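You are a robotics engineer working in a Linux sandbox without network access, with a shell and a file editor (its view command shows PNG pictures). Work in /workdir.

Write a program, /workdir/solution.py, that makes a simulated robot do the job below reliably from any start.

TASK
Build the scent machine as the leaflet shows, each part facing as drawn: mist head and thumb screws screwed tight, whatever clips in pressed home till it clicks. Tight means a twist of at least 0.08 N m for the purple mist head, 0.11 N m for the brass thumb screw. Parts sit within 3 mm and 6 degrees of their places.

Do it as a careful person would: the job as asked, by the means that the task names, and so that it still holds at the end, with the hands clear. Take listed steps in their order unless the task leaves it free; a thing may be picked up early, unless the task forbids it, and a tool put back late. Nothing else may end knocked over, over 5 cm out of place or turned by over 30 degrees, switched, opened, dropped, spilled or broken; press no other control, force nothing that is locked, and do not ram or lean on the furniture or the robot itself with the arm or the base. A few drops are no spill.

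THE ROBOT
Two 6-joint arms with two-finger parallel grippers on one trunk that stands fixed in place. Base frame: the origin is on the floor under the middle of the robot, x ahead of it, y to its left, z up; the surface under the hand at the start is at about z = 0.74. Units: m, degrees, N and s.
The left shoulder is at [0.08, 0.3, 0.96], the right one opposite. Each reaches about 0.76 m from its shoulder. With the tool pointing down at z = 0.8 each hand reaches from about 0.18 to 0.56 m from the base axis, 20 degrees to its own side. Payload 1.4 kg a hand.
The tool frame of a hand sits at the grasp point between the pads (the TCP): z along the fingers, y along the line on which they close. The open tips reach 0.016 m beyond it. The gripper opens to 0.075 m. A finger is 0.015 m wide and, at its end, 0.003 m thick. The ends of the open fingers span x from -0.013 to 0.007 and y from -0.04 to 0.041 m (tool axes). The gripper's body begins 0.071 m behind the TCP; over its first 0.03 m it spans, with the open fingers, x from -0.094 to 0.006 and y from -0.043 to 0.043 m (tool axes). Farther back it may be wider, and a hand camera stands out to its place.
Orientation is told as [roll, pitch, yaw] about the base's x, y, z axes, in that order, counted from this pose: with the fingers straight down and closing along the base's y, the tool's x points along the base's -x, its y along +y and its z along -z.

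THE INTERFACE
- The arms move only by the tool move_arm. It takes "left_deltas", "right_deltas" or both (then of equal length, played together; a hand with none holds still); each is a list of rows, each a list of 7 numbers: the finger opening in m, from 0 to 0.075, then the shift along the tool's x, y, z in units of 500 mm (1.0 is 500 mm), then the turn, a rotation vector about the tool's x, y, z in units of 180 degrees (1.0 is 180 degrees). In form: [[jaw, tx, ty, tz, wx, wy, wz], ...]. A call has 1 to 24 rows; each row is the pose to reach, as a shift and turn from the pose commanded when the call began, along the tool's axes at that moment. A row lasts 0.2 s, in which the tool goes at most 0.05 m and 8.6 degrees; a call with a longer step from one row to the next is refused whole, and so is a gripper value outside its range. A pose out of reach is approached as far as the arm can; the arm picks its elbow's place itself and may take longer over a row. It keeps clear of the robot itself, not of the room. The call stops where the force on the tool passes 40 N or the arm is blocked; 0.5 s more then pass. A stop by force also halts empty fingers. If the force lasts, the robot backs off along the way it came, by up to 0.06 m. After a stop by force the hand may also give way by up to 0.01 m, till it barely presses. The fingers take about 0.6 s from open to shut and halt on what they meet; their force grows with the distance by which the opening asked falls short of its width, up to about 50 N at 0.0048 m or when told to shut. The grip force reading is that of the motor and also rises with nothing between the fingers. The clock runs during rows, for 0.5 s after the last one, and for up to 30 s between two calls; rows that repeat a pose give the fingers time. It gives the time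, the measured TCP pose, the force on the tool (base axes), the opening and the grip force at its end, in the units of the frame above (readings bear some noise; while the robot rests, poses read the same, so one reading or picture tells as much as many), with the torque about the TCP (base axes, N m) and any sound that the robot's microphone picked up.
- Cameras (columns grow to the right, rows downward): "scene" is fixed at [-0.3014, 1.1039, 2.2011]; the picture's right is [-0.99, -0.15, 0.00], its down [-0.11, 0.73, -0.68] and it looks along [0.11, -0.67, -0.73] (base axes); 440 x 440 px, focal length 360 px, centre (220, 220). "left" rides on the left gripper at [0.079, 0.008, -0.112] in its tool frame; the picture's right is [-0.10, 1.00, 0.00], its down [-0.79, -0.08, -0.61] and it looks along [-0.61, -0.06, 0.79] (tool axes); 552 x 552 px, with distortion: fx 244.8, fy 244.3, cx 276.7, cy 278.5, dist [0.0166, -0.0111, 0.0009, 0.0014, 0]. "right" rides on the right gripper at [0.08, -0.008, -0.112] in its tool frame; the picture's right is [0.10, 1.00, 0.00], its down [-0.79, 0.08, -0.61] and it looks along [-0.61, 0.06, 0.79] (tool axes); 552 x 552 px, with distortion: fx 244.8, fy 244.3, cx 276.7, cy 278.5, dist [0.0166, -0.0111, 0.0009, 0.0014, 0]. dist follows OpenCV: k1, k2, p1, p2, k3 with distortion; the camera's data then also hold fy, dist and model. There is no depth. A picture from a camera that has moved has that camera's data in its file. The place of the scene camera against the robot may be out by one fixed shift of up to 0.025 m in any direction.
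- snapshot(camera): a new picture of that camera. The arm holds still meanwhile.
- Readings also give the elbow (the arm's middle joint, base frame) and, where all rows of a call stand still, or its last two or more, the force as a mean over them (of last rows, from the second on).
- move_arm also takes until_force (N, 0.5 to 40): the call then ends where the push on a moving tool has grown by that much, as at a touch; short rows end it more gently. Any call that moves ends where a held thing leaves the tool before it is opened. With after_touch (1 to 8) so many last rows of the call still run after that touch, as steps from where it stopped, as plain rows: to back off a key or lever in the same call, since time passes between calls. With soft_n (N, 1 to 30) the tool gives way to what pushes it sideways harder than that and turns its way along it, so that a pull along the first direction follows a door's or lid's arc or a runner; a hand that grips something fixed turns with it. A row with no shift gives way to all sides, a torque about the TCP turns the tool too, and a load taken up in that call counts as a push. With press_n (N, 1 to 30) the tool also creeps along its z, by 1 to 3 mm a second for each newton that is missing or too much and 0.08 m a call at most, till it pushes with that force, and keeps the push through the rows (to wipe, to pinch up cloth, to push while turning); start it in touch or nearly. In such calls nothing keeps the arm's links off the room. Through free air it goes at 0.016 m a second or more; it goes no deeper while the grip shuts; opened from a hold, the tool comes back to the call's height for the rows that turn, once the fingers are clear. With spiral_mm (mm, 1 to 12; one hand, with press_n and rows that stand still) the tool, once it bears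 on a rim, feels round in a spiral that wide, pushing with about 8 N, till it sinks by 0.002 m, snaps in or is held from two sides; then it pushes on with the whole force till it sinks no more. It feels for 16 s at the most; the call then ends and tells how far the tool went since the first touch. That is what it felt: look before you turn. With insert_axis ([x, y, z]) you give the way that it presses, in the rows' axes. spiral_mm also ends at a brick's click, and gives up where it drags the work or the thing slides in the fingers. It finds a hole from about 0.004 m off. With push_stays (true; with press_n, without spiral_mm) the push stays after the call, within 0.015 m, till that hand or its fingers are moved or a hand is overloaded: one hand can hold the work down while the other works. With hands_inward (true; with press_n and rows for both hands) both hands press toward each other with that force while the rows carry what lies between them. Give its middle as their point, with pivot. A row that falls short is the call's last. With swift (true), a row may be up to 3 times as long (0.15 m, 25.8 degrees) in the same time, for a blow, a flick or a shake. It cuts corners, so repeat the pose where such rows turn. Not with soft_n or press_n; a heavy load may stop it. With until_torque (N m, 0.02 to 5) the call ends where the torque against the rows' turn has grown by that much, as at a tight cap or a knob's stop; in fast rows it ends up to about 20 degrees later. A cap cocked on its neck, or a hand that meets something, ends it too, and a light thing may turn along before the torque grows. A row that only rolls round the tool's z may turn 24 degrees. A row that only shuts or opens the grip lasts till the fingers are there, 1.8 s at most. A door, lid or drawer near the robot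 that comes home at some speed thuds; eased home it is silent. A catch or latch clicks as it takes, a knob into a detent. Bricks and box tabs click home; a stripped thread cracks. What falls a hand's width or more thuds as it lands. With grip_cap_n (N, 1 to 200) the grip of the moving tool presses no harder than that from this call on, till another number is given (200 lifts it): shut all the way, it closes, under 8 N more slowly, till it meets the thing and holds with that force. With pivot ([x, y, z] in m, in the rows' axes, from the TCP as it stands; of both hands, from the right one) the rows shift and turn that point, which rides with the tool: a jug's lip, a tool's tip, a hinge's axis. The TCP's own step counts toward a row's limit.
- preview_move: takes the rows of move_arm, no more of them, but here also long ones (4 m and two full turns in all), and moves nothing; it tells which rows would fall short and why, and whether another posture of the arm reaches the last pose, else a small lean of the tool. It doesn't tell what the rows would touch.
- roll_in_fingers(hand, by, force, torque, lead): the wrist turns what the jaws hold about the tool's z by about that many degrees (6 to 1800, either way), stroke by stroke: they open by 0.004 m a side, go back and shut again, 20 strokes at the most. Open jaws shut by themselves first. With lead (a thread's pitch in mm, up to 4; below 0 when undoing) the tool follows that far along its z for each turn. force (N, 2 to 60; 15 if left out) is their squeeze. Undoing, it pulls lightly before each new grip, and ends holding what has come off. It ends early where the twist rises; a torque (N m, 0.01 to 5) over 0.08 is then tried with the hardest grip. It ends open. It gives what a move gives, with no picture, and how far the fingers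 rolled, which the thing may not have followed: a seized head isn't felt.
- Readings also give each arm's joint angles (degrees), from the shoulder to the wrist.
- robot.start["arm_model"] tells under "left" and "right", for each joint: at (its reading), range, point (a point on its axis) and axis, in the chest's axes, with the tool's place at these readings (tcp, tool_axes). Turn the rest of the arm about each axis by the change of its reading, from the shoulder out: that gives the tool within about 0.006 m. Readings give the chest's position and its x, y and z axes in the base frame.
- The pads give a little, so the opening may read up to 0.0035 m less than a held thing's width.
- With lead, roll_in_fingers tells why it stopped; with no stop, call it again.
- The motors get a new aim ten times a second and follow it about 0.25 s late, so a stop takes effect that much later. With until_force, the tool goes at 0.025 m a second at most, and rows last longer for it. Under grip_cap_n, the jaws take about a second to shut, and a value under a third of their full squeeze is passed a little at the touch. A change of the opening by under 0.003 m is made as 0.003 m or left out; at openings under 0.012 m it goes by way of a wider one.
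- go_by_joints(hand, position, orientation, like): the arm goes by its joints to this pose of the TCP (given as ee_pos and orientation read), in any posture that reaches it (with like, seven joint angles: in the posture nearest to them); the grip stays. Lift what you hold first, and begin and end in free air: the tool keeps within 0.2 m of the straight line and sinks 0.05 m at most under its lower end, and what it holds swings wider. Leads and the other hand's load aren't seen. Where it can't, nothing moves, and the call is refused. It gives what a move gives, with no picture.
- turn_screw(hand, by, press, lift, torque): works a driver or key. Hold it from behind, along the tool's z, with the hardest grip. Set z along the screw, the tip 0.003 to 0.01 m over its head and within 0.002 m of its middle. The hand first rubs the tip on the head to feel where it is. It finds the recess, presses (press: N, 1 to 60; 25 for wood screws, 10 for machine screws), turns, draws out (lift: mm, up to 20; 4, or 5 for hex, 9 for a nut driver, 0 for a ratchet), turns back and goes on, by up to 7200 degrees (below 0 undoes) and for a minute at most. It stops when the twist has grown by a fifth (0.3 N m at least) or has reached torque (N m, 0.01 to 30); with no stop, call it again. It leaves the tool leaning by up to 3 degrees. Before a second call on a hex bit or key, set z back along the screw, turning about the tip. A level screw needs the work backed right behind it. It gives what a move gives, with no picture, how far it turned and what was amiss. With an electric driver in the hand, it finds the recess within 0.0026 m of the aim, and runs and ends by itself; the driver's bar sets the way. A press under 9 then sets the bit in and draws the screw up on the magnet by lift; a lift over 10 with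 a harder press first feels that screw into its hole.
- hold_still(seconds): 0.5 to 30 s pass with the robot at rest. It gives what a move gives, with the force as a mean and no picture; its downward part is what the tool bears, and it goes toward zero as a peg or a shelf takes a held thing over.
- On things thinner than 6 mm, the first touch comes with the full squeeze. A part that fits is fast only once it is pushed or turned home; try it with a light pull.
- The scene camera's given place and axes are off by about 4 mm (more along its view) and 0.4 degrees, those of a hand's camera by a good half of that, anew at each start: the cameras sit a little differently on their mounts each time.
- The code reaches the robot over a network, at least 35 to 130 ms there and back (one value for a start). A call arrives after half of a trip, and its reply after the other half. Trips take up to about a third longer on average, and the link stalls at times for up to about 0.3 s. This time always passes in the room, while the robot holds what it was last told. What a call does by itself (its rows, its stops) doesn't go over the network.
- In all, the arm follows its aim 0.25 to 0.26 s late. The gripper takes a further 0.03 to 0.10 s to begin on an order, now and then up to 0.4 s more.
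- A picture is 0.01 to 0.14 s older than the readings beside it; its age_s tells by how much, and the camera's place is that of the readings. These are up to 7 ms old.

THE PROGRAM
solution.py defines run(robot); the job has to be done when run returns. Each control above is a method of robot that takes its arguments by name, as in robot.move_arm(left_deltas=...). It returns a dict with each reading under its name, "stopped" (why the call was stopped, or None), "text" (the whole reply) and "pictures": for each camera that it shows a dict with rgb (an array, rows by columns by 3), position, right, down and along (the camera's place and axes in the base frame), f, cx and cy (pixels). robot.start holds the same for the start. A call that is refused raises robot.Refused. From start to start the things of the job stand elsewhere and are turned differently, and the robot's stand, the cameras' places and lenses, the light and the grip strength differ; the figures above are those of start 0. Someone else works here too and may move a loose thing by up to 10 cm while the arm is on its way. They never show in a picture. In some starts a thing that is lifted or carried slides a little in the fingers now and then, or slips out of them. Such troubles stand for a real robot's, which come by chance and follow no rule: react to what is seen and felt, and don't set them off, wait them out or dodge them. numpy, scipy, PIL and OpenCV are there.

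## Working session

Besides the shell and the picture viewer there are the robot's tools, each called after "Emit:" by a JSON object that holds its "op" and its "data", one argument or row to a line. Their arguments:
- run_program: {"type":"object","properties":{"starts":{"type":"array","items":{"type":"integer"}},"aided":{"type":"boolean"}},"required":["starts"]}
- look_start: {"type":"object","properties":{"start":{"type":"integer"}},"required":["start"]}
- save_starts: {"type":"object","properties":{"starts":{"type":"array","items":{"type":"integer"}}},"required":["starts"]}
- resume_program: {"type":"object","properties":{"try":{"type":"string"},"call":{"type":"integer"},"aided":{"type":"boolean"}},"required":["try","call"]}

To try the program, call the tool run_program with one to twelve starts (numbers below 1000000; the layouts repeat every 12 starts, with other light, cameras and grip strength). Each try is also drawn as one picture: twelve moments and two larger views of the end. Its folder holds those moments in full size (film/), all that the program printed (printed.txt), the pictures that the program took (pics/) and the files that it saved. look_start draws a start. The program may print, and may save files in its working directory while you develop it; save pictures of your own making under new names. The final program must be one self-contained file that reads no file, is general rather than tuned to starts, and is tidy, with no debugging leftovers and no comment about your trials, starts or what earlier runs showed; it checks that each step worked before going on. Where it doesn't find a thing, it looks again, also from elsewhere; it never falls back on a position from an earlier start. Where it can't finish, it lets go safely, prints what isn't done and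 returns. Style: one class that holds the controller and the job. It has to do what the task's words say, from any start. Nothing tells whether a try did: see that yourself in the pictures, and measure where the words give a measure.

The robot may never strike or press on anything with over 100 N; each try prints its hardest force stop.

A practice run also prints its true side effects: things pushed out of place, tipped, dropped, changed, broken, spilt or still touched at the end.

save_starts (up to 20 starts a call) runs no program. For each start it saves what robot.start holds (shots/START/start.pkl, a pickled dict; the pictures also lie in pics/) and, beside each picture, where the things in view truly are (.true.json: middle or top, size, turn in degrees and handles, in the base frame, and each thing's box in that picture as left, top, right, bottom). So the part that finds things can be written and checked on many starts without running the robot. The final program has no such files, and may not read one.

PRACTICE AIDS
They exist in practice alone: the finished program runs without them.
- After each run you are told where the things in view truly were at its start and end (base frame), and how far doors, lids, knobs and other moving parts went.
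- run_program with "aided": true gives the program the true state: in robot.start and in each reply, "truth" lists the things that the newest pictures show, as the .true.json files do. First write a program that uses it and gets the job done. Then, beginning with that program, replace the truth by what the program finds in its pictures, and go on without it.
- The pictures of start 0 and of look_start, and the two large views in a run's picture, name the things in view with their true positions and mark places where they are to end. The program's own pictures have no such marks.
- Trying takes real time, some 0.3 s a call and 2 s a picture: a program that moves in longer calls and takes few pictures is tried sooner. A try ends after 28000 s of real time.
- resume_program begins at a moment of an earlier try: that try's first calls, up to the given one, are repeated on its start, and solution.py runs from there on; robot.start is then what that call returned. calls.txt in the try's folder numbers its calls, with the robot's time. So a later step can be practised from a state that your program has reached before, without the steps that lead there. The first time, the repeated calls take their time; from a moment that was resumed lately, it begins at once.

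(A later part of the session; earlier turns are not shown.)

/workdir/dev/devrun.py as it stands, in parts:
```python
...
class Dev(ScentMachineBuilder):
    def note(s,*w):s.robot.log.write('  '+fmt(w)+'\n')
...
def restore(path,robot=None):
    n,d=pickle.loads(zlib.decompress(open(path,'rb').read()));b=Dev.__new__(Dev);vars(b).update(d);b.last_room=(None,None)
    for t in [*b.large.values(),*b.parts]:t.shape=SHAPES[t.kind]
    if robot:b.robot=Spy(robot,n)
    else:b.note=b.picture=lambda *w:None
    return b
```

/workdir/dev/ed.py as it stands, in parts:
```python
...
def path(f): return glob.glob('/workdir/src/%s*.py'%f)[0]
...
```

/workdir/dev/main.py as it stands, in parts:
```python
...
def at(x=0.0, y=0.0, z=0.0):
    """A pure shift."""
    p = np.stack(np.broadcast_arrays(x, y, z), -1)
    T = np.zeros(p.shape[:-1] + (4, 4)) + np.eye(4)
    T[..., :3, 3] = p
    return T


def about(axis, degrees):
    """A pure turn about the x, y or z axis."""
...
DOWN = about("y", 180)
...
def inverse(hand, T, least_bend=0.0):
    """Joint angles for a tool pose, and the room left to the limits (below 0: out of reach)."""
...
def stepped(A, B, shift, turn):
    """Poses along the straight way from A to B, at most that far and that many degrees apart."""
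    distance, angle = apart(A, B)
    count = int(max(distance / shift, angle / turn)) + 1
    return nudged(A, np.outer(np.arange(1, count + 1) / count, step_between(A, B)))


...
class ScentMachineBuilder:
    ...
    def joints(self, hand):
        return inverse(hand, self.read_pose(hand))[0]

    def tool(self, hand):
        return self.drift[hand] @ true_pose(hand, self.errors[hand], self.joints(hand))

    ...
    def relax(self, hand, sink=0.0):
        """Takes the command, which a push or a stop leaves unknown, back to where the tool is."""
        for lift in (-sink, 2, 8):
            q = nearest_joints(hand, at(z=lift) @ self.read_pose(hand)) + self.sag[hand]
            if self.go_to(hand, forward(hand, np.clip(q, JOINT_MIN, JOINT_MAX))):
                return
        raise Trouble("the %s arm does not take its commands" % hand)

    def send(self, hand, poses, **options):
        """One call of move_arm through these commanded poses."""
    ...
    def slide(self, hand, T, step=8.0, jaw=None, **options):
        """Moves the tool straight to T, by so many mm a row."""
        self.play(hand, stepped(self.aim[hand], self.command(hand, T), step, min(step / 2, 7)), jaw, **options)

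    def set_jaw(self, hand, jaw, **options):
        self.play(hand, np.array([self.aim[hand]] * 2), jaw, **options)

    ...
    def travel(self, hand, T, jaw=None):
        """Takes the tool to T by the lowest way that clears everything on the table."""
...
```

```bash
cd /workdir; cat src/q_handle.py
```

```text
    # ------------------------------------------------------------ planning a grasp

    def strain(self, hand, T, rise=45):
        """A price for how awkward each tool pose is for the arm; infinite out of reach."""
        spare = np.minimum(*(joints_for(hand, self.errors[hand], at(z=lift) @ T)[1] for lift in (0, rise)))
        tilt = slope(-T[..., :3, 2])
        return np.where((spare > 3) & (tilt < 66), (tilt / 45) ** 2 + 0.12 * np.maximum(12 - spare, 0), np.inf)

    def offers(self, hand, part, poses, margins, prices=0.0, upright=0.0, askew=((0, 0),), rise=45, give=0.0):
        """For each grasp on a part at one of these poses: the lowest price, with its pose, tool pose and opening.

        margins: the room beside each pad and its price. askew: by how much the fingers may lean
        and swivel against the part, which turns into line as they shut.
        """
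        grasps, room, (lean, swivel) = grasps_of(part.kind), self.room(part), np.transpose(askew)
        T = poses[:, None, None] @ grasps.poses @ (at(z=8 - np.abs(lean) / 6) @ about("x", lean))[:, None]
        T[..., :3, :3] = about("z", swivel)[:, None, :3, :3] @ T[..., :3, :3]
        T = (T @ at(z=-8)).reshape(-1, len(grasps.poses), 4, 4)
        prices = (np.ones(len(poses)) * prices)[:, None] + np.abs(lean) / 6 + np.abs(swivel) / 8
        cost = self.strain(hand, T, rise) + prices.reshape(-1, 1) + upright * slope(-T[..., :3, 2]) / 45
        angle = np.radians(np.tile(np.abs(swivel), len(poses)))[:, None]
        widths, every = (grasps.widths + 14 * np.sin(angle)) / np.cos(angle), np.arange(len(grasps.poses))
        best = SimpleNamespace(cost=every + np.inf, row=every * 0, jaw=every * 0.0)
        for row in np.argsort(cost, 0)[:np.isfinite(cost).sum(0).max()]:
            for margin, extra in margins:
                g = np.flatnonzero(cost[row, every] + extra < best.cost - 0.1)
                jaw = np.minimum(widths[row[g], g] + 2 * margin, JAW_OPEN)
                total = cost[row[g], g] + extra + crowding(room, T[row[g], g], jaw, give)
                free = np.isfinite(total)
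                total[free] += crowding(room, T[row[g], g][free] @ at(z=-APPROACH), jaw[free])
                better = total < best.cost[g]
                g = g[better]
                best.cost[g], best.row[g], best.jaw[g] = total[better], row[g], jaw[better]
        best.pose, best.tool = poses[best.row // len(askew)], T[best.row, every]
        return best

    def ways_to_take(self, part, bold):
        """Each hand's offers for a part where it lies; bold ones come closer to other things, and askew."""
        turns, light = SYMMETRY[part.kind], part.kind not in HEAVY
        leans = (0, -12, 12) if light and len(turns) <= 4 else (0,)
        swivels = (0, -15, 15, -30, 30) if light and bold else (0,)
        margins = [(8, 0), (4, 0.8)] + [(2.5, 2.5)] * bold
        return {hand: self.offers(hand, part, part.T @ turns, margins, askew=list(product(leans, swivels)), give=3 * bold)
                for hand in SIDE}

    def reach_to_meet(self, hand, T):
        """The least room to the joint limits on a hand's way to each of these meeting poses."""
        return np.min([joints_for(hand, self.errors[hand], pose)[1] for pose in (T, *way_to_meet(hand, T, 2))], 0)

    def meeting(self, giver, poses, part, grasps, widths):
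        """The giver's best pose, of these, for both hands to have their grasps on a part; None if there is none."""
        taker, relief = OTHER[giver], np.maximum(self.room(part)[12], HEADROOM)
        pairs = np.stack([poses, poses @ inv(grasps[0]) @ grasps[1]], 1)
        wrists = apply(pairs, -WRIST_TO_TCP[None])[..., 0, 1]
        pairs = pairs[SIDE[giver] * (wrists[:, 0] - wrists[:, 1]) > 150]
        spare = np.minimum(self.reach_to_meet(giver, pairs[:, 0]), self.reach_to_meet(taker, pairs[:, 1]))
        price = pairs[:, 0, 2, 3] / 150 - np.minimum(spare, 22) / 10
        for k in np.flatnonzero(spare > 7)[np.argsort(price[spare > 7])[:30]]:
            gaps = []
            for n, hand in enumerate((giver, taker)):
                way, jaw = way_to_meet(hand, pairs[k, n], 6), min(widths[n] + 14, JAW_OPEN)
                points = apply(way, np.concatenate(hand_points(jaw, 3)))
                gaps += [gap_over(relief, points).min() - 20,
                         hands_apart(inv(pairs[k, 1 - n]) @ way, widths[1 - n], jaw).min() - 6,
                         -depth_in(part.shape, apply(grasps[n] @ inv(pairs[k, n]), points)).max() - 4]
            if min(gaps) > 0:
                return pairs[k, 0]
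        return None

    def plan_handover(self, giver, part, held, first, second):
        """The cheapest way to pass a part on, from one of the grasps held (prices: first) to any (prices: second)."""
        grasps, turns = grasps_of(part.kind), SYMMETRY[part.kind][::1 + len(SYMMETRY[part.kind]) // 12]
        a, b, s = (k.ravel() for k in np.meshgrid(np.argsort(first)[:70], np.argsort(second)[:120], range(len(turns))))
        relative = inv(held.poses)[a] @ turns[s] @ grasps.poses[b]
        cost = first[a] + second[b] + np.where(relative[:, 2, 2] < 0.3, 0, np.inf)
        poses = meeting_poses(giver)
        poses = poses[self.reach_to_meet(giver, poses) > 7]
        order = np.argsort(cost)[:min(np.isfinite(cost).sum(), 6000)]
        for k in (order[start:start + 300] for start in range(0, len(order), 300)):
            gap = np.min([hands_apart(relative[k], held.widths[a[k]] + u, grasps.widths[b[k]] + v)
                          for u, v in ((0, 14), (10, 0))], 0)
            cost[k] += np.where(gap > 2.5, 0.3 * np.maximum(6 - gap, 0), np.inf)
            for j in k[np.argsort(cost[k])[:min((gap > 2.5).sum(), 12)]]:
                pair = held.poses[a[j]], turns[s[j]] @ grasps.poses[b[j]]
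                T = self.meeting(giver, poses, part, pair, (held.widths[a[j]], grasps.widths[b[j]]))
                if T is not None:
                    return SimpleNamespace(cost=cost[j], first=a[j], second=b[j], turn=turns[s[j]], T=T)
        return None

    # ------------------------------------------------------------ picking up and letting go

    def steer(self, hand, T, step=6.0):
        """Moves the tool straight to T, allowing for how far it trails its command just now."""
        trail = np.clip(self.trail(hand), self.sag[hand] - 2, self.sag[hand] + 2)
        goal = forward(hand, np.clip(self.reach(hand, T)[0] + trail, JOINT_MIN, JOINT_MAX))
        self.play(hand, stepped(self.aim[hand], goal, step, min(step / 2, 7)))

    def settle(self, hand, T, tolerance, tries=3):
        """Nudges the tool till it is at T."""
        for _ in range(tries):
            off = step_between(self.tool(hand), T)
            if norm(off * [1, 1, 0.3, 0.3, 0.3, 0.5]) < tolerance:
                break
            self.steer(hand, T, 3.0)
        self.note("settled", step_between(T, self.tool(hand)))  #DBG

    def shut(self, hand, part, width, force=45):
        """Shuts the fingers on a part, and checks that they stop at its width."""
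        self.set_jaw(hand, 0, grip_cap_n=force)
        if not width - 4.5 < self.opening(hand) < width + 2.5:
            raise Trouble("the fingers shut to %.0f mm on the %s" % (self.opening(hand), part.kind))

    def see_held(self, hand, view):
        """Refines how the part lies in the fingers, where it may also have slid; tells whether it is there."""
        def fit_with(earlier, slid):
            views = [SimpleNamespace(**dict(vars(v), T=view.T)) for v in earlier] + [view]
            if slid:
                return self.refit(part, views, T, carried(spread([4, 0.6, 4], [1.5, 12, 1.5]), tool, T[:3, 3]))
            cov = carried(spread([1.3, 0.4, 1.3], [0.8, 2.5, 0.8]), tool, T[:3, 3])
            return self.judge(part, views, tool @ part.grip, cov, T)

        part, tool = self.held[hand], view.T @ inv(self.mount[hand])
        T = tool @ part.gripped
        doubt = fit_with([], True).merit > fit_with([], False).merit + 0.07
        if doubt:  # a second picture, against another background
            self.play(hand, at(z=[12, 24]) @ self.aim[hand])
            part.views = [self.view_from(hand)]
            self.play(hand, at(z=[-12, -24]) @ self.aim[hand])
        fit = fit_with(part.views[-2:], False)
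        slid = fit_with(part.views, True) if doubt else fit
        self.note("held", part.kind, fit.merit, fit.support, step_between(inv(tool) @ T, inv(tool) @ fit.T), *(("slid", slid.merit, step_between(inv(tool) @ T, inv(tool) @ slid.T)) if doubt else ()))  #DBG
        if slid.merit > max(fit.merit + 0.07, LIKELY):
            fit, part.gripped = slid, inv(tool) @ slid.T
        self.picture(view, part, fit.T, "held")  #DBG
        part.views.append(view)
        if fit.merit > 0.4:
            part.grip = inv(tool) @ fit.T
        part.T = tool @ part.grip
        return fit.merit > 0.4

    def check_held(self, hand, view):
        part = self.held[hand]
        if self.opening(hand) < part.width - 4.5 or not self.see_held(hand, view):
            raise Trouble("the %s is not in the fingers as it should be" % part.kind)

    def close_in(self, hand, part, grasp, g, view, cov):
        """From just short of a part: fits it once more, moves in to the grasp number g and shuts the fingers."""
        grasps, fit = grasps_of(part.kind), self.refit(part, [view], part.T, cov)
        self.note("before", part.kind, fit.merit, fit.support, step_between(part.T, fit.T))  #DBG
        self.picture(view, part, fit.T, "before")  #DBG
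        if fit.merit < LIKELY:
            raise Trouble("the %s is not where it was" % part.kind)
        part.T, target = fit.T, fit.T @ grasp
        for short in (22, 4):
            self.steer(hand, target @ at(z=-short))
        self.steer(hand, target, 3.0)
        self.settle(hand, target, 1.0)
        off = step_between(np.eye(4), inv(target) @ self.tool(hand))
        self.shut(hand, part, grasps.widths[g])
        self.held = dict.fromkeys(SIDE) | {hand: part}
        part.grip = part.gripped = inv(grasps.poses[g] @ nudged(np.eye(4), off * [1, 0, 1, 0, 1, 0]))
        part.width, part.views = grasps.widths[g], []

    def pick(self, hand, part, offer, g):
        """Takes a part by the grasp number g of an offer."""
        part.T = part.home = offer.pose[g]
        self.travel(hand, offer.tool[g] @ at(z=-APPROACH), offer.jaw[g])
        self.close_in(hand, part, inv(part.T) @ offer.tool[g], g, self.look(hand), spread([2.5, 2.5, 0.8], [1.5, 1.5, 3]))
        self.clicks, raised = 0, at(z=25) @ self.tool(hand)
        self.slide(hand, raised, 5.0)
        for _ in range(2 * (part.kind in HEAVY)):
            self.sag[hand] = self.trail(hand)
            self.slide(hand, raised, 5.0)
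        self.check_held(hand, self.view_from(hand))

    def hand_over(self, giver, part, prices):
        """Passes a part to the other hand, whose grasps have these prices; gives the number of the new grasp."""
        taker, grasps, width = OTHER[giver], grasps_of(part.kind), part.width
        held = SimpleNamespace(poses=inv(part.grip)[None], widths=np.array([width]))
        plan = self.plan_handover(giver, part, held, np.zeros(1), prices)
        if plan is None:
            raise Trouble("the %s cannot be handed over as it is held" % part.kind)
        grasp = plan.turn @ grasps.poses[plan.second]
        self.note("handover", plan.cost, plan.T[:3, 3], plan.T[:3, 2], (plan.T @ part.grip @ grasp)[:3, 2], grasps.widths[plan.second])  #DBG
        self.travel(giver, way_to_meet(giver, plan.T, 2)[1])
        self.together = True
        self.travel(taker, way_to_meet(taker, plan.T @ part.grip @ grasp, 2)[1], grasps.widths[plan.second] + 14)
        self.slide(giver, plan.T, 12.0)
        self.check_held(giver, self.view_from(giver))
        self.slide(taker, way_to_meet(taker, part.T @ grasp, 2)[0], 12.0)
        view = self.view_from(taker)
        part.T = part.T @ plan.turn
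        self.close_in(taker, part, grasps.poses[plan.second], plan.second, view, spread(3, 2))
        self.withdraw(giver, width + 10)
        self.check_held(taker, self.view_from(taker))
        return plan.second

    def withdraw(self, hand, jaw):
        """Opens the fingers that far and draws them back, away from the other hand if that is near."""
        self.set_jaw(hand, jaw)
        if self.together:
            for T in way_to_meet(hand, self.tool(hand), 2):
                self.slide(hand, T, 10.0)
            self.together = False
            self.park(hand)
        else:
            self.slide(hand, self.tool(hand) @ at(z=-APPROACH), 6.0)

    def let_go(self, hand, jaw):
        part, self.held[hand], self.sag[hand] = self.held[hand], None, np.zeros(6)
        part.T = self.tool(hand) @ part.grip
        self.relax(hand, 1.5)
        self.withdraw(hand, jaw)

    def bear_down(self, hand, force, rows=6, **options):
        """Presses straight down with that force for so many rows; gives how far the tool sank."""
        start = self.tool(hand)
        if self.held[hand]:
            self.held[hand].views = []
        self.send(hand, np.array([self.aim[hand]] * rows), press_n=force, insert_axis=(-start[2, :3]).tolist(), **options)
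        return start[2, 3] - self.tool(hand)[2, 3]

    def touch_down(self, hand):
        """Lowers the tool till what it holds bears on something."""
        for _ in range(8):
            if self.bear_down(hand, 4) < 8:
                break

    def resting_places(self, hand, part):
        """Poses in which a part may be laid on free, flat spots, priced; a tray is best, as it keeps things from rolling."""
        if part.kind in HEAVY:
            return part.home[None], np.zeros(1)
        relief, radius = self.room()[1][::5, ::5], int(part.shape.radius + 20) // 5
        top = widened(relief, radius)
        free = (top == widened(relief, -radius)) & (top <= TRAY_FLOOR) & (widened(self.table[::5, ::5], -radius - 6) > 0)
        spots = np.c_[np.argwhere(free) * 5 + MAP_CORNER, top[free]]
        prices = norm(spots[:, :2] - [450, SIDE[hand] * 220], axis=1) / 150 - spots[:, 2] / 6 + self.rng.random(len(spots))
        prices += 10 * (np.abs(apply(inv(self.stand), spots)[:, :2]) < [175, 125]).all(1)
        best, alike = np.argsort(prices)[:10], SYMMETRY[part.kind][::1 + len(SYMMETRY[part.kind]) // 16]
        turns = np.r_[(RESTING[part.kind][:, None] @ alike).reshape(-1, 4, 4), (at(*-part.T[:3, 3]) @ part.T)[None]]
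        lift = -apply(turns, part.shape.corners)[..., 2].min(1)
        T = at(*spots[best].T)[:, None, None] @ ROUND[::2, None] @ at(z=lift) @ turns
        rank = np.r_[np.arange(len(turns) - 1) // len(alike), 5]
        return T.reshape(-1, 4, 4), np.broadcast_to(prices[best, None, None] + lift / 12 + rank, T.shape[:3]).ravel()

    def put_down(self, hand):
        """Lays what a hand holds on a free spot."""
        part = self.held[hand]
        poses, prices = self.resting_places(hand, part)
        T = poses @ inv(part.grip)
        cost = prices + self.strain(hand, T)
        best = np.argsort(cost)[:300]
        cost = cost[best] + crowding(self.room(), at(z=2) @ T[best], min(part.width + 10, JAW_OPEN))
        if np.isfinite(cost).any():
            self.travel(hand, at(z=20) @ T[best[cost.argmin()]])
        self.touch_down(hand)
        self.let_go(hand, part.width + 10)

    def recover(self):
        """After a mishap: brings the hands into free air, lays down what they hold and finds the machine again."""
        for hand in sorted(SIDE, key=lambda hand: self.held[hand] is not None):
            part = self.held[hand]
            self.relax(hand)
            if part and (self.opening(hand) < part.width - 4.5 or part.width < 5 and not self.see_held(hand, self.view_from(hand))):
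                part.T = self.tool(hand) @ part.grip
                part.T[2, 3] = height(self.room()[1], part.T[:3, 3]) + 10 * (part.kind not in HEAVY)
                part, self.held[hand], self.sag[hand] = None, None, np.zeros(6)
            if part:
                self.slide(hand, at(z=30) @ self.tool(hand), 5.0)
                self.put_down(hand)
            elif not self.parked[hand]:
                self.withdraw(hand, self.opening(hand) + 10)
        if not self.machine_known:
            self.locate_large(self.base())

    # ------------------------------------------------------------ the chassis

    def stand_price(self, T):
        """A price for how far the arms must reach with the chassis at each pose, and how the cover gets onto it."""
        price, covering = 0.0, np.full(len(T), 40.0)
        for step, part in zip((step for step in STEPS if step.kind != "cover"), self.parts):
            far = {hand: norm((T @ step.place)[:, :2, 3] - [SHOULDER_X, s * SHOULDER_Y], axis=1) for hand, s in SIDE.items()}
            side, nearer = "left" if part.T is None or part.T[1, 3] > self.chassis.T[1, 3] else "right", np.minimum(*far.values())
            direct, passed = ((np.maximum(way - 440, 0) / 90) ** 2 for way in (far[side], nearer))
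            price += np.minimum(direct, passed + 1.5) + 40 * step.twist * (np.maximum(nearer - 445, 0) / 30) ** 2
        grasps, step = grasps_of("cover"), next(step for step in STEPS if step.kind == "cover")
        for hand in SIDE:
            first = grasps.prices + self.strain(hand, self.cover.T @ grasps.poses)
            for g in np.flatnonzero(first < 1.5):
                tool = T @ step.place @ grasps.poses[g]
                covering = np.minimum(covering, first[g] + self.strain(hand, tool, step.rim + 45))
        return price + covering

    def stands(self):
        """Places for the chassis, one for each way that it may face, priced by reach and by the parts in the way."""
        x, y = np.mgrid[370:560:10, -200:201:10].reshape(2, -1)
        taken, inland = self.room(self.chassis, *self.parts)[12], distance_transform_edt(self.table)
        rim, best = skin([box(230, 135, 0, 0.1, None)], 20), []
        for yaw in range(-180, 180, 15):
            T = at(x, y) @ about("z", yaw)
            edge = height(inland, apply(T, rim)).min(1)
            free = (height(taken, apply(T, rim)).max(1) == 0) & (edge > 8)
            if free.any():
                T, price = T[free], self.stand_price(T[free]) + np.maximum(2 - edge[free] / 25, 0)
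                for part in self.others(*self.large.values()):
                    price += np.interp(beside_chassis(T, part), (ELBOW_ROOM, ELBOW_ROOM + 1, 70), (5, 1.5, 0))
                best.append((T[price.argmin()], price.min()))
        return map(np.array, zip(*best, (self.chassis.T, 1e3)))

    def set_aside(self, part):
        """Takes a loose part in any way and lays it on a free spot."""
        self.locate(part)
        here, prices = self.ways_to_take(part, True), grasps_of(part.kind).prices
        hand = min(SIDE, key=lambda hand: (prices + here[hand].cost).min())
        if not np.isfinite(here[hand].cost.min()):
            raise Trouble("there is no way to take the " + part.kind)
        self.pick(hand, part, here[hand], (prices + here[hand].cost).argmin())
        self.put_down(hand)

    def plan_stand(self):
        """The cheapest way to bring the chassis to where both arms reach it well; None if it may stay."""
        chassis, plans = self.chassis, []
        stands, prices = self.stands()
        self.note("stand", self.stand_price(chassis.T[None]), prices.min())  #DBG
        for hand in SIDE if self.stand_price(chassis.T[None])[0] > prices.min() + 2 else ():
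            here = self.offers(hand, chassis, chassis.T[None], [(9, 0)])
            there = self.offers(hand, chassis, stands, [(6, 0)], 2 * prices)
            total = grasps_of("chassis").prices + here.cost + there.cost
            g = total.argmin()
            if np.isfinite(total[g]):
                plans.append(SimpleNamespace(cost=total[g], hand=hand, here=here, g=g, stand=there.pose[g]))
        return min(plans, key=lambda plan: plan.cost, default=None)

    def bring_chassis(self):
        """Moves the chassis within easy reach, once the parts that lie in its way are set aside."""
        chassis = self.chassis
        for _ in range(3):
            plan = self.plan_stand()
            if plan is None:
                return
            hand, self.stand = plan.hand, plan.stand
            self.note("plan", plan.cost, hand, plan.g, step_between(np.eye(4), plan.stand))  #DBG
            for part in self.others(*self.large.values()):
                if beside_chassis(plan.stand, part) < ELBOW_ROOM:
                    self.set_aside(part)
            self.machine_known = False
            self.pick(hand, chassis, plan.here, plan.g)
            self.travel(hand, at(z=20) @ plan.stand @ inv(chassis.grip))
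            self.touch_down(hand)
            self.let_go(hand, chassis.width + 14)
            self.move_machine(levelled(chassis.T, 0))
            self.register(hand, 6)
            self.machine_known = True
```

```bash
cd /workdir; cat src/r_job.py src/f_grasp.py
```

```text
    # ------------------------------------------------------------ fitting a part

    def plan_install(self, part, step, shake):
        """The cheapest way to get a part into its place: the hand that takes it, its grasp and the hand that sets it.

        The last is None where the part can only be taken up, to be laid down and taken anew.
        """
        grasps, turns, lifts = grasps_of(part.kind), SYMMETRY[part.kind], np.unique([0, step.drop])
        prices = grasps.prices + shake * self.rng.random(len(grasps.prices))
        goals = (at(z=lifts)[:, None] @ self.chassis.T @ step.place @ turns).reshape(-1, 4, 4)
        early = np.repeat(lifts > 0, len(turns)) * (0.3 + 1.5 * step.clips)
        there = {hand: self.offers(hand, part, goals, [(4, 0), (2, 0.5)], early, 1 + 10 * step.twist, rise=step.rim + 38)
                 for hand in SIDE}
        for bold in (False, True):
            here, plans = self.ways_to_take(part, bold), []
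            for hand in SIDE:
                first, direct = prices + here[hand].cost, prices + here[hand].cost + there[hand].cost
                plans += [(direct.min(), hand, direct.argmin(), hand), (first.min() + 12, hand, first.argmin(), None)]
            for hand in SIDE if part.kind not in HEAVY else ():
                first, second = prices + here[hand].cost, prices + there[OTHER[hand]].cost
                if first.min() + second.min() + HANDOVER_PRICE < min(plan[0] for plan in plans):
                    passing = self.plan_handover(hand, part, grasps, first, second)
                    if passing:
                        plans.append((passing.cost + HANDOVER_PRICE, hand, passing.first, OTHER[hand]))
            cost, hand, g, placer = min(plans, key=lambda plan: plan[0])
            if cost < 8:
                break
        self.note("plan", part.kind, cost, "bold" * bold, hand, placer, grasps.widths[g], grasps.poses[g][:3, 3], "tilts", slope(-here[hand].tool[g][:3, 2]), slope(-there[hand].tool[g][:3, 2]), [round(p[0], 1) for p in plans])  #DBG
        return SimpleNamespace(cost=cost, hand=hand, g=g, placer=placer, here=here[hand], there=there.get(placer),
                               prices=prices, stand=self.chassis.T)

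    def install(self, part, step, shake):
        """Picks a part up, passes it to the other hand if need be, and lowers it into its place."""
        plan = self.plan_install(part, step, shake)
        hand, g, there = plan.hand, plan.g, plan.there
        if not np.isfinite(plan.cost):
            raise Trouble("there is no way to take the " + part.kind)
        if part is self.cover and there:
            self.travel(hand, at(z=45) @ there.tool[g], JAW_OPEN)
            self.register(hand, 5)
            self.register(hand)
        self.pick(hand, part, plan.here, g)
        if there is None:
            raise Trouble("the %s has to be taken in another way" % part.kind)
        if plan.placer != hand:
            g = self.hand_over(hand, part, plan.prices + there.cost)
        place = inv(plan.stand) @ there.pose[g]
        place[2, 3] = step.place[2, 3]
        self.seat(plan.placer, part, step, place, there.jaw[g])

    def seat(self, hand, part, step, place, jaw):
        """Brings the held part over its place on the chassis, feels it in, pushes it home if it clips and lets go."""
        def over(lift):
            return at(z=lift) @ self.chassis.T @ place @ inv(part.grip)

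        def look(doubt):
            self.check_held(hand, self.view_from(hand) if part is self.cover else self.register(hand, doubt))

        def fits_at(lift):
            T = over(lift)[None]
            return np.isfinite(self.strain(hand, T, step.rim) + crowding(self.room(), T, part.width))[0]

        self.travel(hand, over(step.rim + 32))
        look(5)
        aside, pushes = np.zeros(2), 0
        for attempt in range(5):
            if not fits_at(step.drop + 3):
                raise Trouble("the %s cannot be put in as it is held" % part.kind)
            self.steer(hand, over(step.rim + 9))
            for _ in range(2):
                look(1)
                self.settle(hand, at(*aside) @ over(step.rim + 4), 0.6, 6)
            self.true(part.kind)  #DBG
            went_in, grip = self.feel_in(hand, part, step), part.grip
            if went_in and step.clips and pushes < 2 and fits_at(1):
                went_in, pushes = self.push_home(hand), pushes + 1
            if went_in:
                self.let_go(hand, jaw)
                return
            self.relax(hand)
            self.slide(hand, at(z=step.rim + 20 - self.lift_of(hand, step)) @ self.tool(hand), 4.0)
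            look(4)
            # Where the rim has tipped the part in the fingers, the next try goes toward its lower side.
            tipped = step_between(self.tool(hand) @ grip, part.T)[3:5]
            aside = tipped[::-1] * [1, -1] if norm(tipped) > 4 else self.rng.normal(size=2) * (attempt > 0)
            aside = 1.2 * unit(aside)
        raise Trouble("the %s does not go in" % part.kind)

    def lift_of(self, hand, step):
        """How far the held part is above its place."""
        self.note("lift", step_between(self.chassis.T @ step.place, self.tool(hand) @ self.held[hand].grip)[:3])  #DBG
        return (self.tool(hand) @ self.held[hand].grip)[2, 3] - step.place[2, 3]

    def feel_in(self, hand, part, step):
        """Lowers the held part till it bears, and feels round where that is too soon; tells whether it went in."""
        low = max(step.rest, step.drop)
        for _ in range(3):
            for lower in (self.touch_down, partial(self.bear_down, force=6)):
                lower(hand)
                if self.clicks or self.lift_of(hand, step) < step.rest + 0.2 * min(step.rim - step.rest, 13):
                    return True
            self.bear_down(hand, 6, spiral_mm=5)
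            if not self.reading["stopped"]:
                return self.lift_of(hand, step) < low + 0.3 * min(step.rim - low, 13)
            if self.lift_of(hand, step) < low + 5:
                return True
        return False

    def push_home(self, hand):
        """Pushes down ever harder till there is a click, unless the tool slides off; tells whether it clicked."""
        sunk = 0.0
        for force in (16, 24, 30, 30):
            if self.clicks or sunk > 14:
                break
            sunk += self.bear_down(hand, force, 8)
            self.note("pushed", sunk)  #DBG
            if self.reading["stopped"]:
                break
        return self.clicks > 0

    def is_in(self, part, step):
        """Looks from two sides whether a part sits in its place, and notes it if so."""
        part.place = None
        if part.T is None or norm((part.T - self.chassis.T @ step.place)[:2, 3]) > 15:
            return False
        places = step.place @ SYMMETRY[part.kind]
        place = places[apart(self.chassis.T @ places, part.T)[1].argmin()]
        hand, views = min(SIDE, key=self.parked.get), []
        for _ in range(2):
            T = self.viewpoint(hand, (self.chassis.T @ place)[:3, 3] + [0, 0, 6 + 45 * (part is self.cover)], views, 140, part)
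            if T is not None:
                self.travel(hand, T, JAW_OPEN)
            before = self.chassis.T
            view = self.view_from(hand) if part is self.cover else self.register(hand, 3)
            for earlier in views:
                earlier.T = self.chassis.T @ inv(before) @ earlier.T
            views.append(view)
        goal = self.chassis.T @ place
        fits = [self.judge(part, views, at(z=lift) @ goal, spread([1.5, 1.5, 2.5], 3))
                for lift in np.arange(0, min(step.rim, 16) + 1, 3.5)]
        if part is not self.cover:
            for tip in (12, 0), (-12, 0), (0, 12), (0, -12):
                fits.append(self.judge(part, views, nudged(goal, [0, 0, 5, *tip, 0]), spread(3, 5)))
                fits[-1].merit -= 0.04
            fits.append(self.refit(part, views, at(z=4) @ goal, spread(3, 8)))
            fits[-1].merit -= 0.04
        fit = max(fits, key=lambda fit: fit.merit)
        off, part.T = step_between(goal, fit.T), fit.T
        self.note("is_in", part.kind, fit.merit, fit.support, off)  #DBG
        self.true(part.kind)  #DBG
        for view in views: self.picture(view, part, fit.T, "in")  #DBG
        shift, turn, lift = (6, 2, 5.5) if part is self.cover else (3, 7, step.rest + 2.5)
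        if fit.merit > LIKELY and norm(off[:2]) < shift and norm(off[3:]) < turn and off[2] < lift:
            part.T, part.place, part.lift = goal, place, off[2]
        return part.place is not None

    def press(self, part):
        """Presses a part home with the shut fingertips, till it clicks."""
        yaw, pitch = (a.ravel() for a in np.meshgrid(np.arange(0, 360, 15), (0, 15, 30, -15)))
        top = apply(part.place, part.shape.corners)[:, 2].max() + max(part.lift, 0)
        poses = at(*part.place[:2, 3], top) @ about("z", yaw) @ about("y", -pitch) @ DOWN @ at(np.where(pitch > 0, 3, -1), 0, -16)
        T = self.chassis.T @ poses
        across = 2 * np.abs(poses[:, 0, 0]) * (part.kind in ("cell", "card"))
        price = crowding(self.room(part), at(z=1) @ T, 0) + across + np.abs(pitch) / 20 + 0.3 * self.rng.random(len(T))
        cost = {hand: price + self.strain(hand, T) + self.parked[hand]
                + np.abs(self.reach(hand, T)[0] - self.joints(hand)).max(1) / 200 for hand in SIDE}
        hand = min(SIDE, key=lambda hand: cost[hand].min())
        pose = poses[cost[hand].argmin()]
        self.set_jaw(hand, 0, grip_cap_n=15)
        self.travel(hand, at(z=25) @ self.chassis.T @ pose)
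        self.register(hand, 4)
        self.steer(hand, at(z=9) @ self.chassis.T @ pose)
        self.register(hand)
        self.settle(hand, at(z=5) @ self.chassis.T @ pose, 0.8, 5)
        self.touch_down(hand)
        self.note("touched", step_between(self.chassis.T @ pose, self.tool(hand)))  #DBG
        if (self.tool(hand) - self.chassis.T @ pose)[2, 3] > -12:
            self.push_home(hand)
        self.relax(hand)
        self.slide(hand, at(z=25) @ self.tool(hand))
        if not self.clicks:
            raise Trouble("the %s did not click" % part.kind)

    def tighten(self, part, step):
        """Takes a part from straight above and screws it in, half a turn at a time, till it holds its twist."""
        def arc(hand):
            T = at(*part.T[:3, 3] + [0, 0, z]) @ about("z", -np.arange(0, 720, 7.5)) @ DOWN @ at(-PAD)
            q, spare = self.reach(hand, T)
            runs = np.array([np.cumprod(spare[k:k + 25] > 4).sum() for k in range(48)])
            k = np.argmax(runs - np.abs(SIDE[hand] * q[:48, 5] - 92) / 1000)
            if runs[k] < 9:
                return T[:0], -np.inf
            return T[k:k + runs[k]], runs[k] + spare[k:k + runs[k]].min() / 100

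        def turn(poses, twist):
            start = self.tool(hand)
            self.send(hand, self.command(hand, poses), until_torque=twist)
            self.note("turned", apart(start, self.tool(hand))[1], self.tool(hand)[2, 3] - part.T[2, 3], self.reading[hand + "_torque"])  #DBG
            return "torque" in (self.reading["stopped"] or ""), apart(start, self.tool(hand))[1]

        z, width, force = KNURLS[part.kind]
        hand, firm, done = max(SIDE, key=lambda hand: arc(hand)[1]), False, False
        T = arc(hand)[0]
        if not len(T):
            raise Trouble("the %s is too far off to be turned" % part.kind)
        self.travel(hand, at(z=25) @ T[0], width + 14)
        self.register(hand, 5)
        for _ in range(int(50 / len(T) * step.rest / step.pitch) + 8):
            self.register(hand)
            T = arc(hand)[0]
            if not len(T):
                break
            self.steer(hand, T[0], 3)
            self.settle(hand, T[0], 1.0)
            self.shut(hand, part, width, force)
            stopped, angle = turn(at(z=-np.minimum(np.arange(len(T) - 1), 4)) @ T[1:], 1.15 * step.twist)
            done, firm = firm and stopped and angle < 50, stopped
            if stopped and not done:
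                self.relax(hand)
                turn(self.tool(hand) @ at(PAD) @ about("z", np.arange(1, 21)) @ at(-PAD), 0.2)
            self.relax(hand)
            self.set_jaw(hand, width + 14)
            if done:
                break
            self.play(hand, self.command(hand, at(z=3) @ T[apart(T, self.tool(hand))[1].argmin()::-1]))
        self.slide(hand, at(z=30) @ self.tool(hand))
        if not (self.is_in(part, step) and part.lift < 2 and done):
            raise Trouble("the %s is not tight" % part.kind)

    # ------------------------------------------------------------ the job

    def next_part(self, kind):
        """A loose part of this kind, freshly located; of several, the least tried, and then the highest."""
        if kind == "cover":
            self.locate_large(self.cover)
            return self.cover
        loose = [part for part in self.parts if part.kind == kind and part.place is None]
        part = min(loose, key=lambda part: (np.inf, 0) if part.T is None else (
            part.tries * (beside_chassis(self.chassis.T, part) > 0), -part.T[2, 3]))
        part.tries += 1
        self.locate(part)
        return part

    def complete(self, step):
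        """Carries out one step of the leaflet, starting over from what is seen whenever something goes wrong."""
        part, presses = None, 0
        for attempt in range(10):
            try:
                if attempt:
                    self.recover()
                if part and self.is_in(part, step) and presses > 1 and part.lift > 2:
                    part.place = None
                if part is None or part.place is None:
                    part, presses = self.next_part(step.kind), 0
                    self.install(part, step, 0.4 * attempt)
                    if not self.is_in(part, step):
                        raise Trouble("the %s does not sit in its place" % step.kind)
                if step.clips and not self.clicks:
                    presses += 1
                    self.press(part)
                if step.twist:
                    self.tighten(part, step)
                return
            except Trouble as trouble:
                self.note("TROUBLE", trouble)  #DBG
                print("Starting over, since %s." % trouble)
        raise Trouble("the %s could not be fitted" % step.kind)

    def prepare(self):
        """Takes stock and, if it can, brings the chassis within easy reach."""
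        self.take_stock()
        for attempt in range(3):
            try:
                if attempt:
                    self.recover()
                return self.bring_chassis()
            except Trouble as trouble:
                self.note("TROUBLE", trouble)  #DBG
                print("Starting over, since %s." % trouble)
        self.recover()

    def stand_clear(self):
        """Takes both hands away from the work, empty."""
        for attempt in range(3):
            try:
                if attempt or any(self.held.values()):
                    self.machine_known = True
                    self.recover()
                for hand in sorted(SIDE, key=self.parked.get):
                    self.park(hand)
                return
            except Trouble as trouble:
                print("Standing clear again, since %s." % trouble)

    def build(self):
        todo = list(STEPS)
        try:
            self.prepare()
            while todo:
                self.complete(todo[0])
                todo.pop(0)
            print("The scent machine is built.")
        except Trouble as trouble:
            print("Giving up, since %s. Not done: %s." % (trouble, ", ".join(step.kind for step in todo)))
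        self.stand_clear()


def run(robot):
    ScentMachineBuilder(robot).build()
# ---------------------------------------------------------------- the leaflet, and ways to hold its parts


def step_of(kind, x, y, z, rim, rest=0.0, drop=0.0, clips=False, twist=0.0, pitch=0.0):
    """A part's place on the chassis, and how it is fastened: by a clip, or by a thread and that twist in N m.

    rim, rest and drop are heights above that place: where the part first meets its seat, where
    it lies till it is fastened, and from where it may be let go.
    """
    return SimpleNamespace(kind=kind, place=at(x, y, z), rim=rim, rest=rest, drop=drop, clips=clips,
                           twist=twist, pitch=pitch)


STEPS = [step_of("cell", -74.9, y, 23.2, 12.5, 6, 4, clips=True) for y in (-38.25, 38.25, -12.75, 12.75)] + [
    step_of("card", 66, -20, 27, 8, 4, 3, clips=True),
    step_of("strap", -75, 0, 35.5, 7, 1.5, clips=True),
    step_of("filter", -8, -46, 24, 12, drop=3),
    step_of("fan", -8, -22, 24, 12, drop=3),
    step_of("bottle", 68, 25, 27, 12),
    step_of("pump", -12, 18, 29, 12),
    step_of("tube", 68, 25, 35, 38.5, drop=12),
    step_of("bridge", 5, 18, 54, 7, 1, clips=True),
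    step_of("mist head", 68, 25, 64, 18.5, 6, 6, twist=0.08, pitch=3),
    step_of("cover", 0, 0, 3, 86),
    *(step_of("screw", x, y, 79, 13, 4, 7, twist=0.11, pitch=0.8) for x, y in SCREW_POSTS),
    step_of("wheel", 45, -47, 87, 8, 2.5, 2, clips=True),
    step_of("nozzle", 68, 25, 89, 8.5, 5.5, 1, clips=True),
]
ALL_ROUND = np.arange(0, 360, 10)
ROUND, HALF_TURN = about("z", ALL_ROUND), about("z", [0, 180])
EITHER_WAY = np.r_[HALF_TURN, HALF_TURN @ about("x", 180)]
# The turns that leave a part looking the same.
SYMMETRY = {kind: ROUND for kind in ("pump", "tube", "mist head", "screw", "wheel", "nozzle")} | {
    "cell": about("x", ALL_ROUND), "strap": EITHER_WAY, "filter": EITHER_WAY, "fan": EITHER_WAY,
    "bottle": ROUND[::9], "bridge": HALF_TURN, "card": ROUND[:1], "cover": ROUND[:1], "chassis": ROUND[:1]}
# Where a part may be pinched: the closing axis, the width, the point between the pads, and a price.
PINCHES = {
    "cell": [("y", 14.5, (x, 0, 0), abs(x) / 8) for x in (-14, 0, 14)] + [("x", 49.5, (0, 0, 0), 1.5)],
    "card": [("y", 2.4, (x, 0, 15), abs(x) / 20) for x in (-14, 0, 14)] + [("y", 2.4, (0, 0, -14), 1)]
            + [("x", 50, (0, 0, z), 0.5) for z in (-8, 2, 12)] + [("z", 38, (x, 0, 0), 1) for x in (-14, 0, 14)]
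            + [("z", 12, (-10, -4, 2), 1.5)],
    "strap": [("x", 16, (0, y, 1), abs(y) / 30) for y in (-25, 0, 25)] + [("z", 10, (0, y, 0), 1) for y in (-25, 25)],
    "fan": [("y", 12, (0, 0, 13), 0), ("x", 40, (0, 0, 12), 0.2), ("x", 40, (0, 0, -12), 0.2)],
    "filter": [("y", 8, (0, 0, 13), 0), ("x", 40, (0, 0, 12), 0.2), ("x", 40, (0, 0, -12), 0.2)],
    "bottle": [("y", 35, (0, 0, 3), 0), ("y", 35, (0, 0, -12), 0.5), ("y", 17.5, (0, 0, 18), 1.5)],
    "pump": [("y", 27, (0, 0, 8), 0), ("y", 27, (0, 0, -14), 0.5), ("z", 50, (0, 0, 0), 2)],
    "tube": [("y", 14, (0, 0, 19.5), 0), ("y", 5.6, (0, 0, 0), 1), ("y", 5.6, (0, 0, -14), 1.2)],
    "bridge": [("y", 14, (x, 0, 0), abs(x) / 30) for x in (-14, 0, 14)]
              + [("z", 14, (x, 0, 0), 0.3) for x in (-16, 0, 16)] + [("x", 50, (0, 0, 0), 0.5)],
    "mist head": [("y", 30, (0, 0, 2), 0), ("y", 30, (0, 0, -13), 0.3), ("z", 47.4, (0, 0, 0), 2)],
    "screw": [("y", 20, (0, 0, 7), 0), ("y", 4.8, (0, 0, -6), 1), ("z", 11, (0, 7, 6.5), 1.5)],
    "wheel": [("y", 22, (0, 0, 1), 0), ("z", 14, (0, 6, 0), 1)],
    "nozzle": [("y", 22, (0, 0, -3), 0)],
    "cover": [("y", 14.7, (-2, -5, 88), 0), ("x", 59, (-2, -5, 88), 0.5)],
    "chassis": [],
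}
KNURLS = {"mist head": (15, 30, 30), "screw": (20, 20, 200)}  # for screwing: the TCP's height, the width, the grip
APPROACH = 28.0  # the last stretch to a part runs along the fingers
ASIDE = 110.0  # how far to their own sides the hands wait before and after they meet
HANDOVER_PRICE = 3.0
ELBOW_ROOM = 24.0  # parts nearer than this to where the chassis is to stand are set aside first
PAD = -1.5  # the middle of the pads in the tool's x


@lru_cache
def grasps_of(kind):
    """The ways to pinch a part: tool poses in the part's axes, with their widths and prices."""
    frames = [(at(*point) @ {"x": about("z", 90), "y": np.eye(4), "z": about("x", 90)}[axis], width, price)
              for axis, width, point, price in PINCHES[kind]]
    if kind == "chassis":
        frames = [(at(x, y, z) @ about("z", np.degrees(np.arctan2(y, x)) + skew), width, np.hypot(x, y) / 100)
                  for x, y, z, width in ((22, 18, 36, 12), (-34, 48, 60, 13), (45, -47, 58, 12))
                  for skew in range(0, 180, 30)]
    poses, widths, prices = [], [], []
    for frame, width, price in frames:
        for depth, extra in ((2, 0), (7, 0.1), (11, 0.4), (13, 1.2)):
            T = (frame @ about("y", ALL_ROUND)[:, None] @ HALF_TURN @ at(-PAD, 0, -depth)).reshape(-1, 4, 4)
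            near, far = hand_points(width + 3)
            T = T[depth_in(SHAPES[kind], apply(T, near[::2])).max(1) < -0.5]
            T = T[depth_in(SHAPES[kind], apply(T, far[far[:, 2] > -70][::2])).max(1) < -1.5]
            poses, widths, prices = poses + list(T), widths + [width] * len(T), prices + [price + extra] * len(T)
    return SimpleNamespace(poses=np.array(poses), widths=np.array(widths), prices=np.array(prices))


@lru_cache
def meeting_poses(hand):
    """Poses over the middle of the table in which a hand may hold something out to the other one."""
    *pose, spin = (a.ravel() for a in np.meshgrid((400, 460, 520), (-50, 0, 50), (150, 190, 230), np.arange(-150, -20, 20),
                                                  np.arange(15, 110, 15), np.arange(0, 360, 15)))
    return hand_pose(hand, *pose) @ about("z", spin)


def way_to_meet(hand, T, count):
    """So many poses on the way by which a hand leaves a meeting at T: back along the fingers, then to its own side."""
    return np.array([at(y=SIDE[hand] * y) @ T @ at(z=-APPROACH - 12) for y in np.linspace(0, ASIDE, count)])


def beside_chassis(T, part):
    """The gap between a part and the chassis at each pose."""
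    return (np.abs(apply(inv(T) @ part.T, part.shape.corners)[..., :2]) - [115, 67.5]).max(-1).min(-1)
```

```bash
cd /workdir; cat > solution.py <<'EOF'
import sys;sys.path.insert(0,'/workdir/dev')
from devrun import *
def run(robot):
    b=restore('/workdir/runs/041_start48/ck_s0.pkl',robot);D=[]
    def rec(h):
        D.append((h,inverse(h,b.aim[h])[0],b.joints(h),np.array(b.reading[h+'_force']),np.array(b.reading[h+'_torque'])))
    for h,x,y,yaw,pitch,roll in(('right',520,-150,20,0,0),('right',560,-100,20,40,0),('right',520,-150,60,10,35),('left',540,-20,-30,30,0)):
        T=at(x,y,18)@about('z',yaw)@about('y',-pitch)@about('x',roll)@DOWN
        b.set_jaw(h,0,grip_cap_n=45);b.set_jaw(h,0)
        try:b.travel(h,at(z=8)@T)
        except Trouble as e:b.note('T',e);continue
        A=b.aim[h];rec(h)
        for d in((0,0,-8),(0,0,-16),(0,0,-26),(0,0,-36),(8,0,-36),(-8,0,-36),(0,8,-36),(0,-8,-36),(0,0,-20),(0,0,0)):
            b.send(h,stepped(b.aim[h],at(*d)@A,6,5));rec(h)
        b.relax(h);b.slide(h,at(z=30)@b.tool(h))
    pickle.dump(D,open('/workdir/dev/stiff.pkl','wb'))
EOF
```

```text
(no output)
```

Emit:
{"op": "resume_program", "data": {
  "try": "041_start48",
  "call": 125
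}}

```text
start 48: the program ran to its end; ended at 312 s after 36 calls; force stops 0; side effects: none; picture: runs/043_start48/film.png
truly, at the start (base frame, m): scent machine chassis middle [0.51, -0.123, 0.784], turned 97.0 degrees; black fan middle [0.524, -0.286, 0.76], turned 25.0 degrees; yellow air filter middle [0.412, -0.449, 0.768], turned -90.0 degrees; air pump middle [0.628, -0.402, 0.771], turned -40.0 degrees; square oil bottle middle [0.567, -0.437, 0.769], turned 28.0 degrees; white suction tube middle [0.493, -0.483, 0.763], turned -118.0 degrees; white cover middle [0.572, 0.185, 0.794], turned -90.0 degrees; blue cell middle [0.343, 0.3, 0.747], turned -69.0 degrees; blue cell middle [0.42, 0.18, 0.753], turned 40.0 degrees; blue cell middle [0.448, 0.268, 0.756], turned -90.0 degrees; blue cell middle [0.428, 0.103, 0.753], turned 107.0 degrees; red cell strap middle [0.467, 0.13, 0.751], turned 0.0 degrees; green circuit card middle [0.361, -0.555, 0.746], turned -76.0 degrees; orange air bridge middle [0.46, -0.416, 0.753], turned 100.0 degrees; purple mist head middle [0.593, -0.338, 0.761], turned -168.0 degrees; brass thumb screw middle [0.641, -0.508, 0.758], turned 83.0 degrees
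truly, at the end (base frame, m): scent machine chassis middle [0.461, -0.278, 0.796], turned -160.0 degrees; black fan middle [0.48, -0.345, 0.752], turned 2.0 degrees; yellow air filter middle [0.412, -0.449, 0.768], turned -90.0 degrees; air pump middle [0.628, -0.402, 0.771], turned -40.0 degrees; square oil bottle middle [0.567, -0.437, 0.769], turned 28.0 degrees; white suction tube middle [0.493, -0.483, 0.763], turned -118.0 degrees; white cover middle [0.572, 0.185, 0.794], turned -90.0 degrees; blue cell middle [0.343, 0.3, 0.747], turned -69.0 degrees; blue cell middle [0.42, 0.18, 0.753], turned 40.0 degrees; blue cell middle [0.448, 0.268, 0.756], turned -90.0 degrees; blue cell middle [0.428, 0.103, 0.753], turned 107.0 degrees; red cell strap middle [0.467, 0.13, 0.751], turned 0.0 degrees; green circuit card middle [0.361, -0.555, 0.746], turned -77.0 degrees; orange air bridge middle [0.46, -0.416, 0.753], turned 100.0 degrees; purple mist head middle [0.593, -0.338, 0.761], turned -168.0 degrees; brass thumb screw middle [0.641, -0.508, 0.758], turned 83.0 degrees
```

```bash
cd /workdir; cat runs/043_start48/log.txt | cut -c1-200; sed -n 285,297p runs/041_start48/log.txt | cut -c1-200
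```

```text
#126 t263 move_arm r {'right_deltas': 2, 'grip_cap_n': 45} F[-0.2, -0.2, 0.3] w11.0 g50 
#127 t264 move_arm r {'right_deltas': 2} F[-0.2, -0.3, 0.3] w11.0 g50 
#128 t269 move_arm r {'right_deltas': 22} F[-9.4, -1.6, 8.7] w11.2 g50 
#129 t270 move_arm r {'right_deltas': 2} F[-8.7, -1.4, 12.2] w11.2 g50 
#130 t271 move_arm r {'right_deltas': 2} F[-2.7, 0.3, 14.5] w11.2 g50 
#131 t272 move_arm r {'right_deltas': 2} F[-3.3, -0.4, 18.0] w11.2 g50 
#132 t273 move_arm r {'right_deltas': 2} F[-2.2, 0.9, 19.7] w11.2 g50 
#133 t274 move_arm r {'right_deltas': 2} F[-7.5, -0.7, 17.2] w11.2 g50 
#134 t275 move_arm r {'right_deltas': 3} F[-3.4, 0.0, 22.5] w11.2 g50 
#135 t276 move_arm r {'right_deltas': 2} F[2.3, -0.1, 19.2] w11.4 g50 
#136 t277 move_arm r {'right_deltas': 3} F[-0.8, 3.6, 21.2] w11.2 g50 
#137 t278 move_arm r {'right_deltas': 3} F[-6.5, -0.9, 14.7] w11.2 g50 
#138 t280 move_arm r {'right_deltas': 4} F[-2.6, -0.6, 8.4] w11.2 g50 
#139 t280 go_by_joints r {} F[6.3, 1.8, 1.4] w11.2 g50 
#140 t282 move_arm r {'right_deltas': 4} F[5.4, 0.9, -4.3] w11.4 g50 
#141 t283 move_arm r {'right_deltas': 2, 'grip_cap_n': 45} F[5.1, 1.6, -4.5] w11.2 g50 
#142 t284 move_arm r {'right_deltas': 2} F[5.3, 2.4, -3.2] w11.2 g50 
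#143 t287 move_arm r {'right_deltas': 13} F[-10.9, -4.7, 13.2] w11.4 g50 
#144 t288 move_arm r {'right_deltas': 2} F[-14.3, -6.1, 18.1] w11.4 g50 
#145 t289 move_arm r {'right_deltas': 2} F[-18.2, -8.7, 21.0] w11.4 g50 
#146 t290 move_arm r {'right_deltas': 2} F[-12.1, -3.8, 19.5] w11.6 g50 
#147 t291 move_arm r {'right_deltas': 2} F[-17.3, -7.8, 24.4] w11.4 g50 
#148 t292 move_arm r {'right_deltas': 2} F[-13.6, -5.5, 18.8] w11.4 g50 
#149 t293 move_arm r {'right_deltas': 3} F[-8.3, -4.8, 17.2] w11.4 g50 
#150 t294 move_arm r {'right_deltas': 2} F[-14.7, -8.5, 19.5] w11.4 g50 
#151 t295 move_arm r {'right_deltas': 3} F[-11.3, -3.6, 17.8] w11.4 g50 
#152 t296 move_arm r {'right_deltas': 3} F[-5.7, -2.7, 10.5] w11.2 g50 
#153 t298 move_arm r {'right_deltas': 4} F[6.1, 1.9, -1.0] w11.2 g50 
#154 t298 go_by_joints r {} F[-1.0, -1.4, -2.0] w11.2 g50 
#155 t300 move_arm r {'right_deltas': 4} F[1.6, 0.8, -4.8] w11.2 g50 
#156 t301 move_arm r {'right_deltas': 2, 'grip_cap_n': 45} F[1.8, 0.8, -5.8] w11.2 g50 
#157 t302 move_arm r {'right_deltas': 2} F[0.8, 0.2, -5.1] w11.2 g50 
#158 t306 move_arm r {'right_deltas': 20} F[1.3, -2.0, 25.1] w13.6 g50 
  T the right hand did not get through its move (None)
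#159 t308 move_arm l {'left_deltas': 2, 'grip_cap_n': 45} F[-1.1, -0.4, -0.4] w0.0 g37 
#160 t308 move_arm l {'left_deltas': 2} F[-0.1, 1.3, -0.3] w0.0 g37 
#161 t312 move_arm r {'right_deltas': 21} F[-6.2, 1.2, -1.4] w0.0 g34 stopped in row 13 (right hand): the held thing left the tool
  T the right hand did not get through its move (stopped in row 13 (right hand): the held thing left the tool; the commanded pose is now the measured one)
#118 t253 move_arm r {'right_deltas': 22} F[-0.2, -0.6, -3.6] w11.6 g50 
#119 t255 move_arm r {'right_deltas': 6, 'press_n': 4} F[-1.6, -1.2, -3.8] w11.6 g51 
#120 t257 move_arm r {'right_deltas': 6, 'press_n': 4} F[1.3, -0.3, -0.6] w11.6 g50 
#121 t258 move_arm r {'right_deltas': 6, 'press_n': 4} F[1.2, 0.6, 0.3] w11.6 g50 
#122 t259 go_by_joints r {} F[0.6, -0.3, -0.1] w11.6 g50 
#123 t260 move_arm r {'right_deltas': 2} F[-0.7, -0.1, 1.1] w26.4 g0 
#124 t262 move_arm r {'right_deltas': 5} F[2.6, 2.0, -1.5] w26.4 g0 
  snap #125 right
  register 6 0.82 1463.41 [ 0.89 -1.77  0.93  0.28  0.   -0.17]
  stand [5.49] 7.56
  CHECKPOINT s0 call 125 clock 262 real 335 cpu 79
  STEP 0 cell
#126 t268 move_arm r {'right_deltas': 24} F[0.7, -0.3, 0.2] w26.4 g0 
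```

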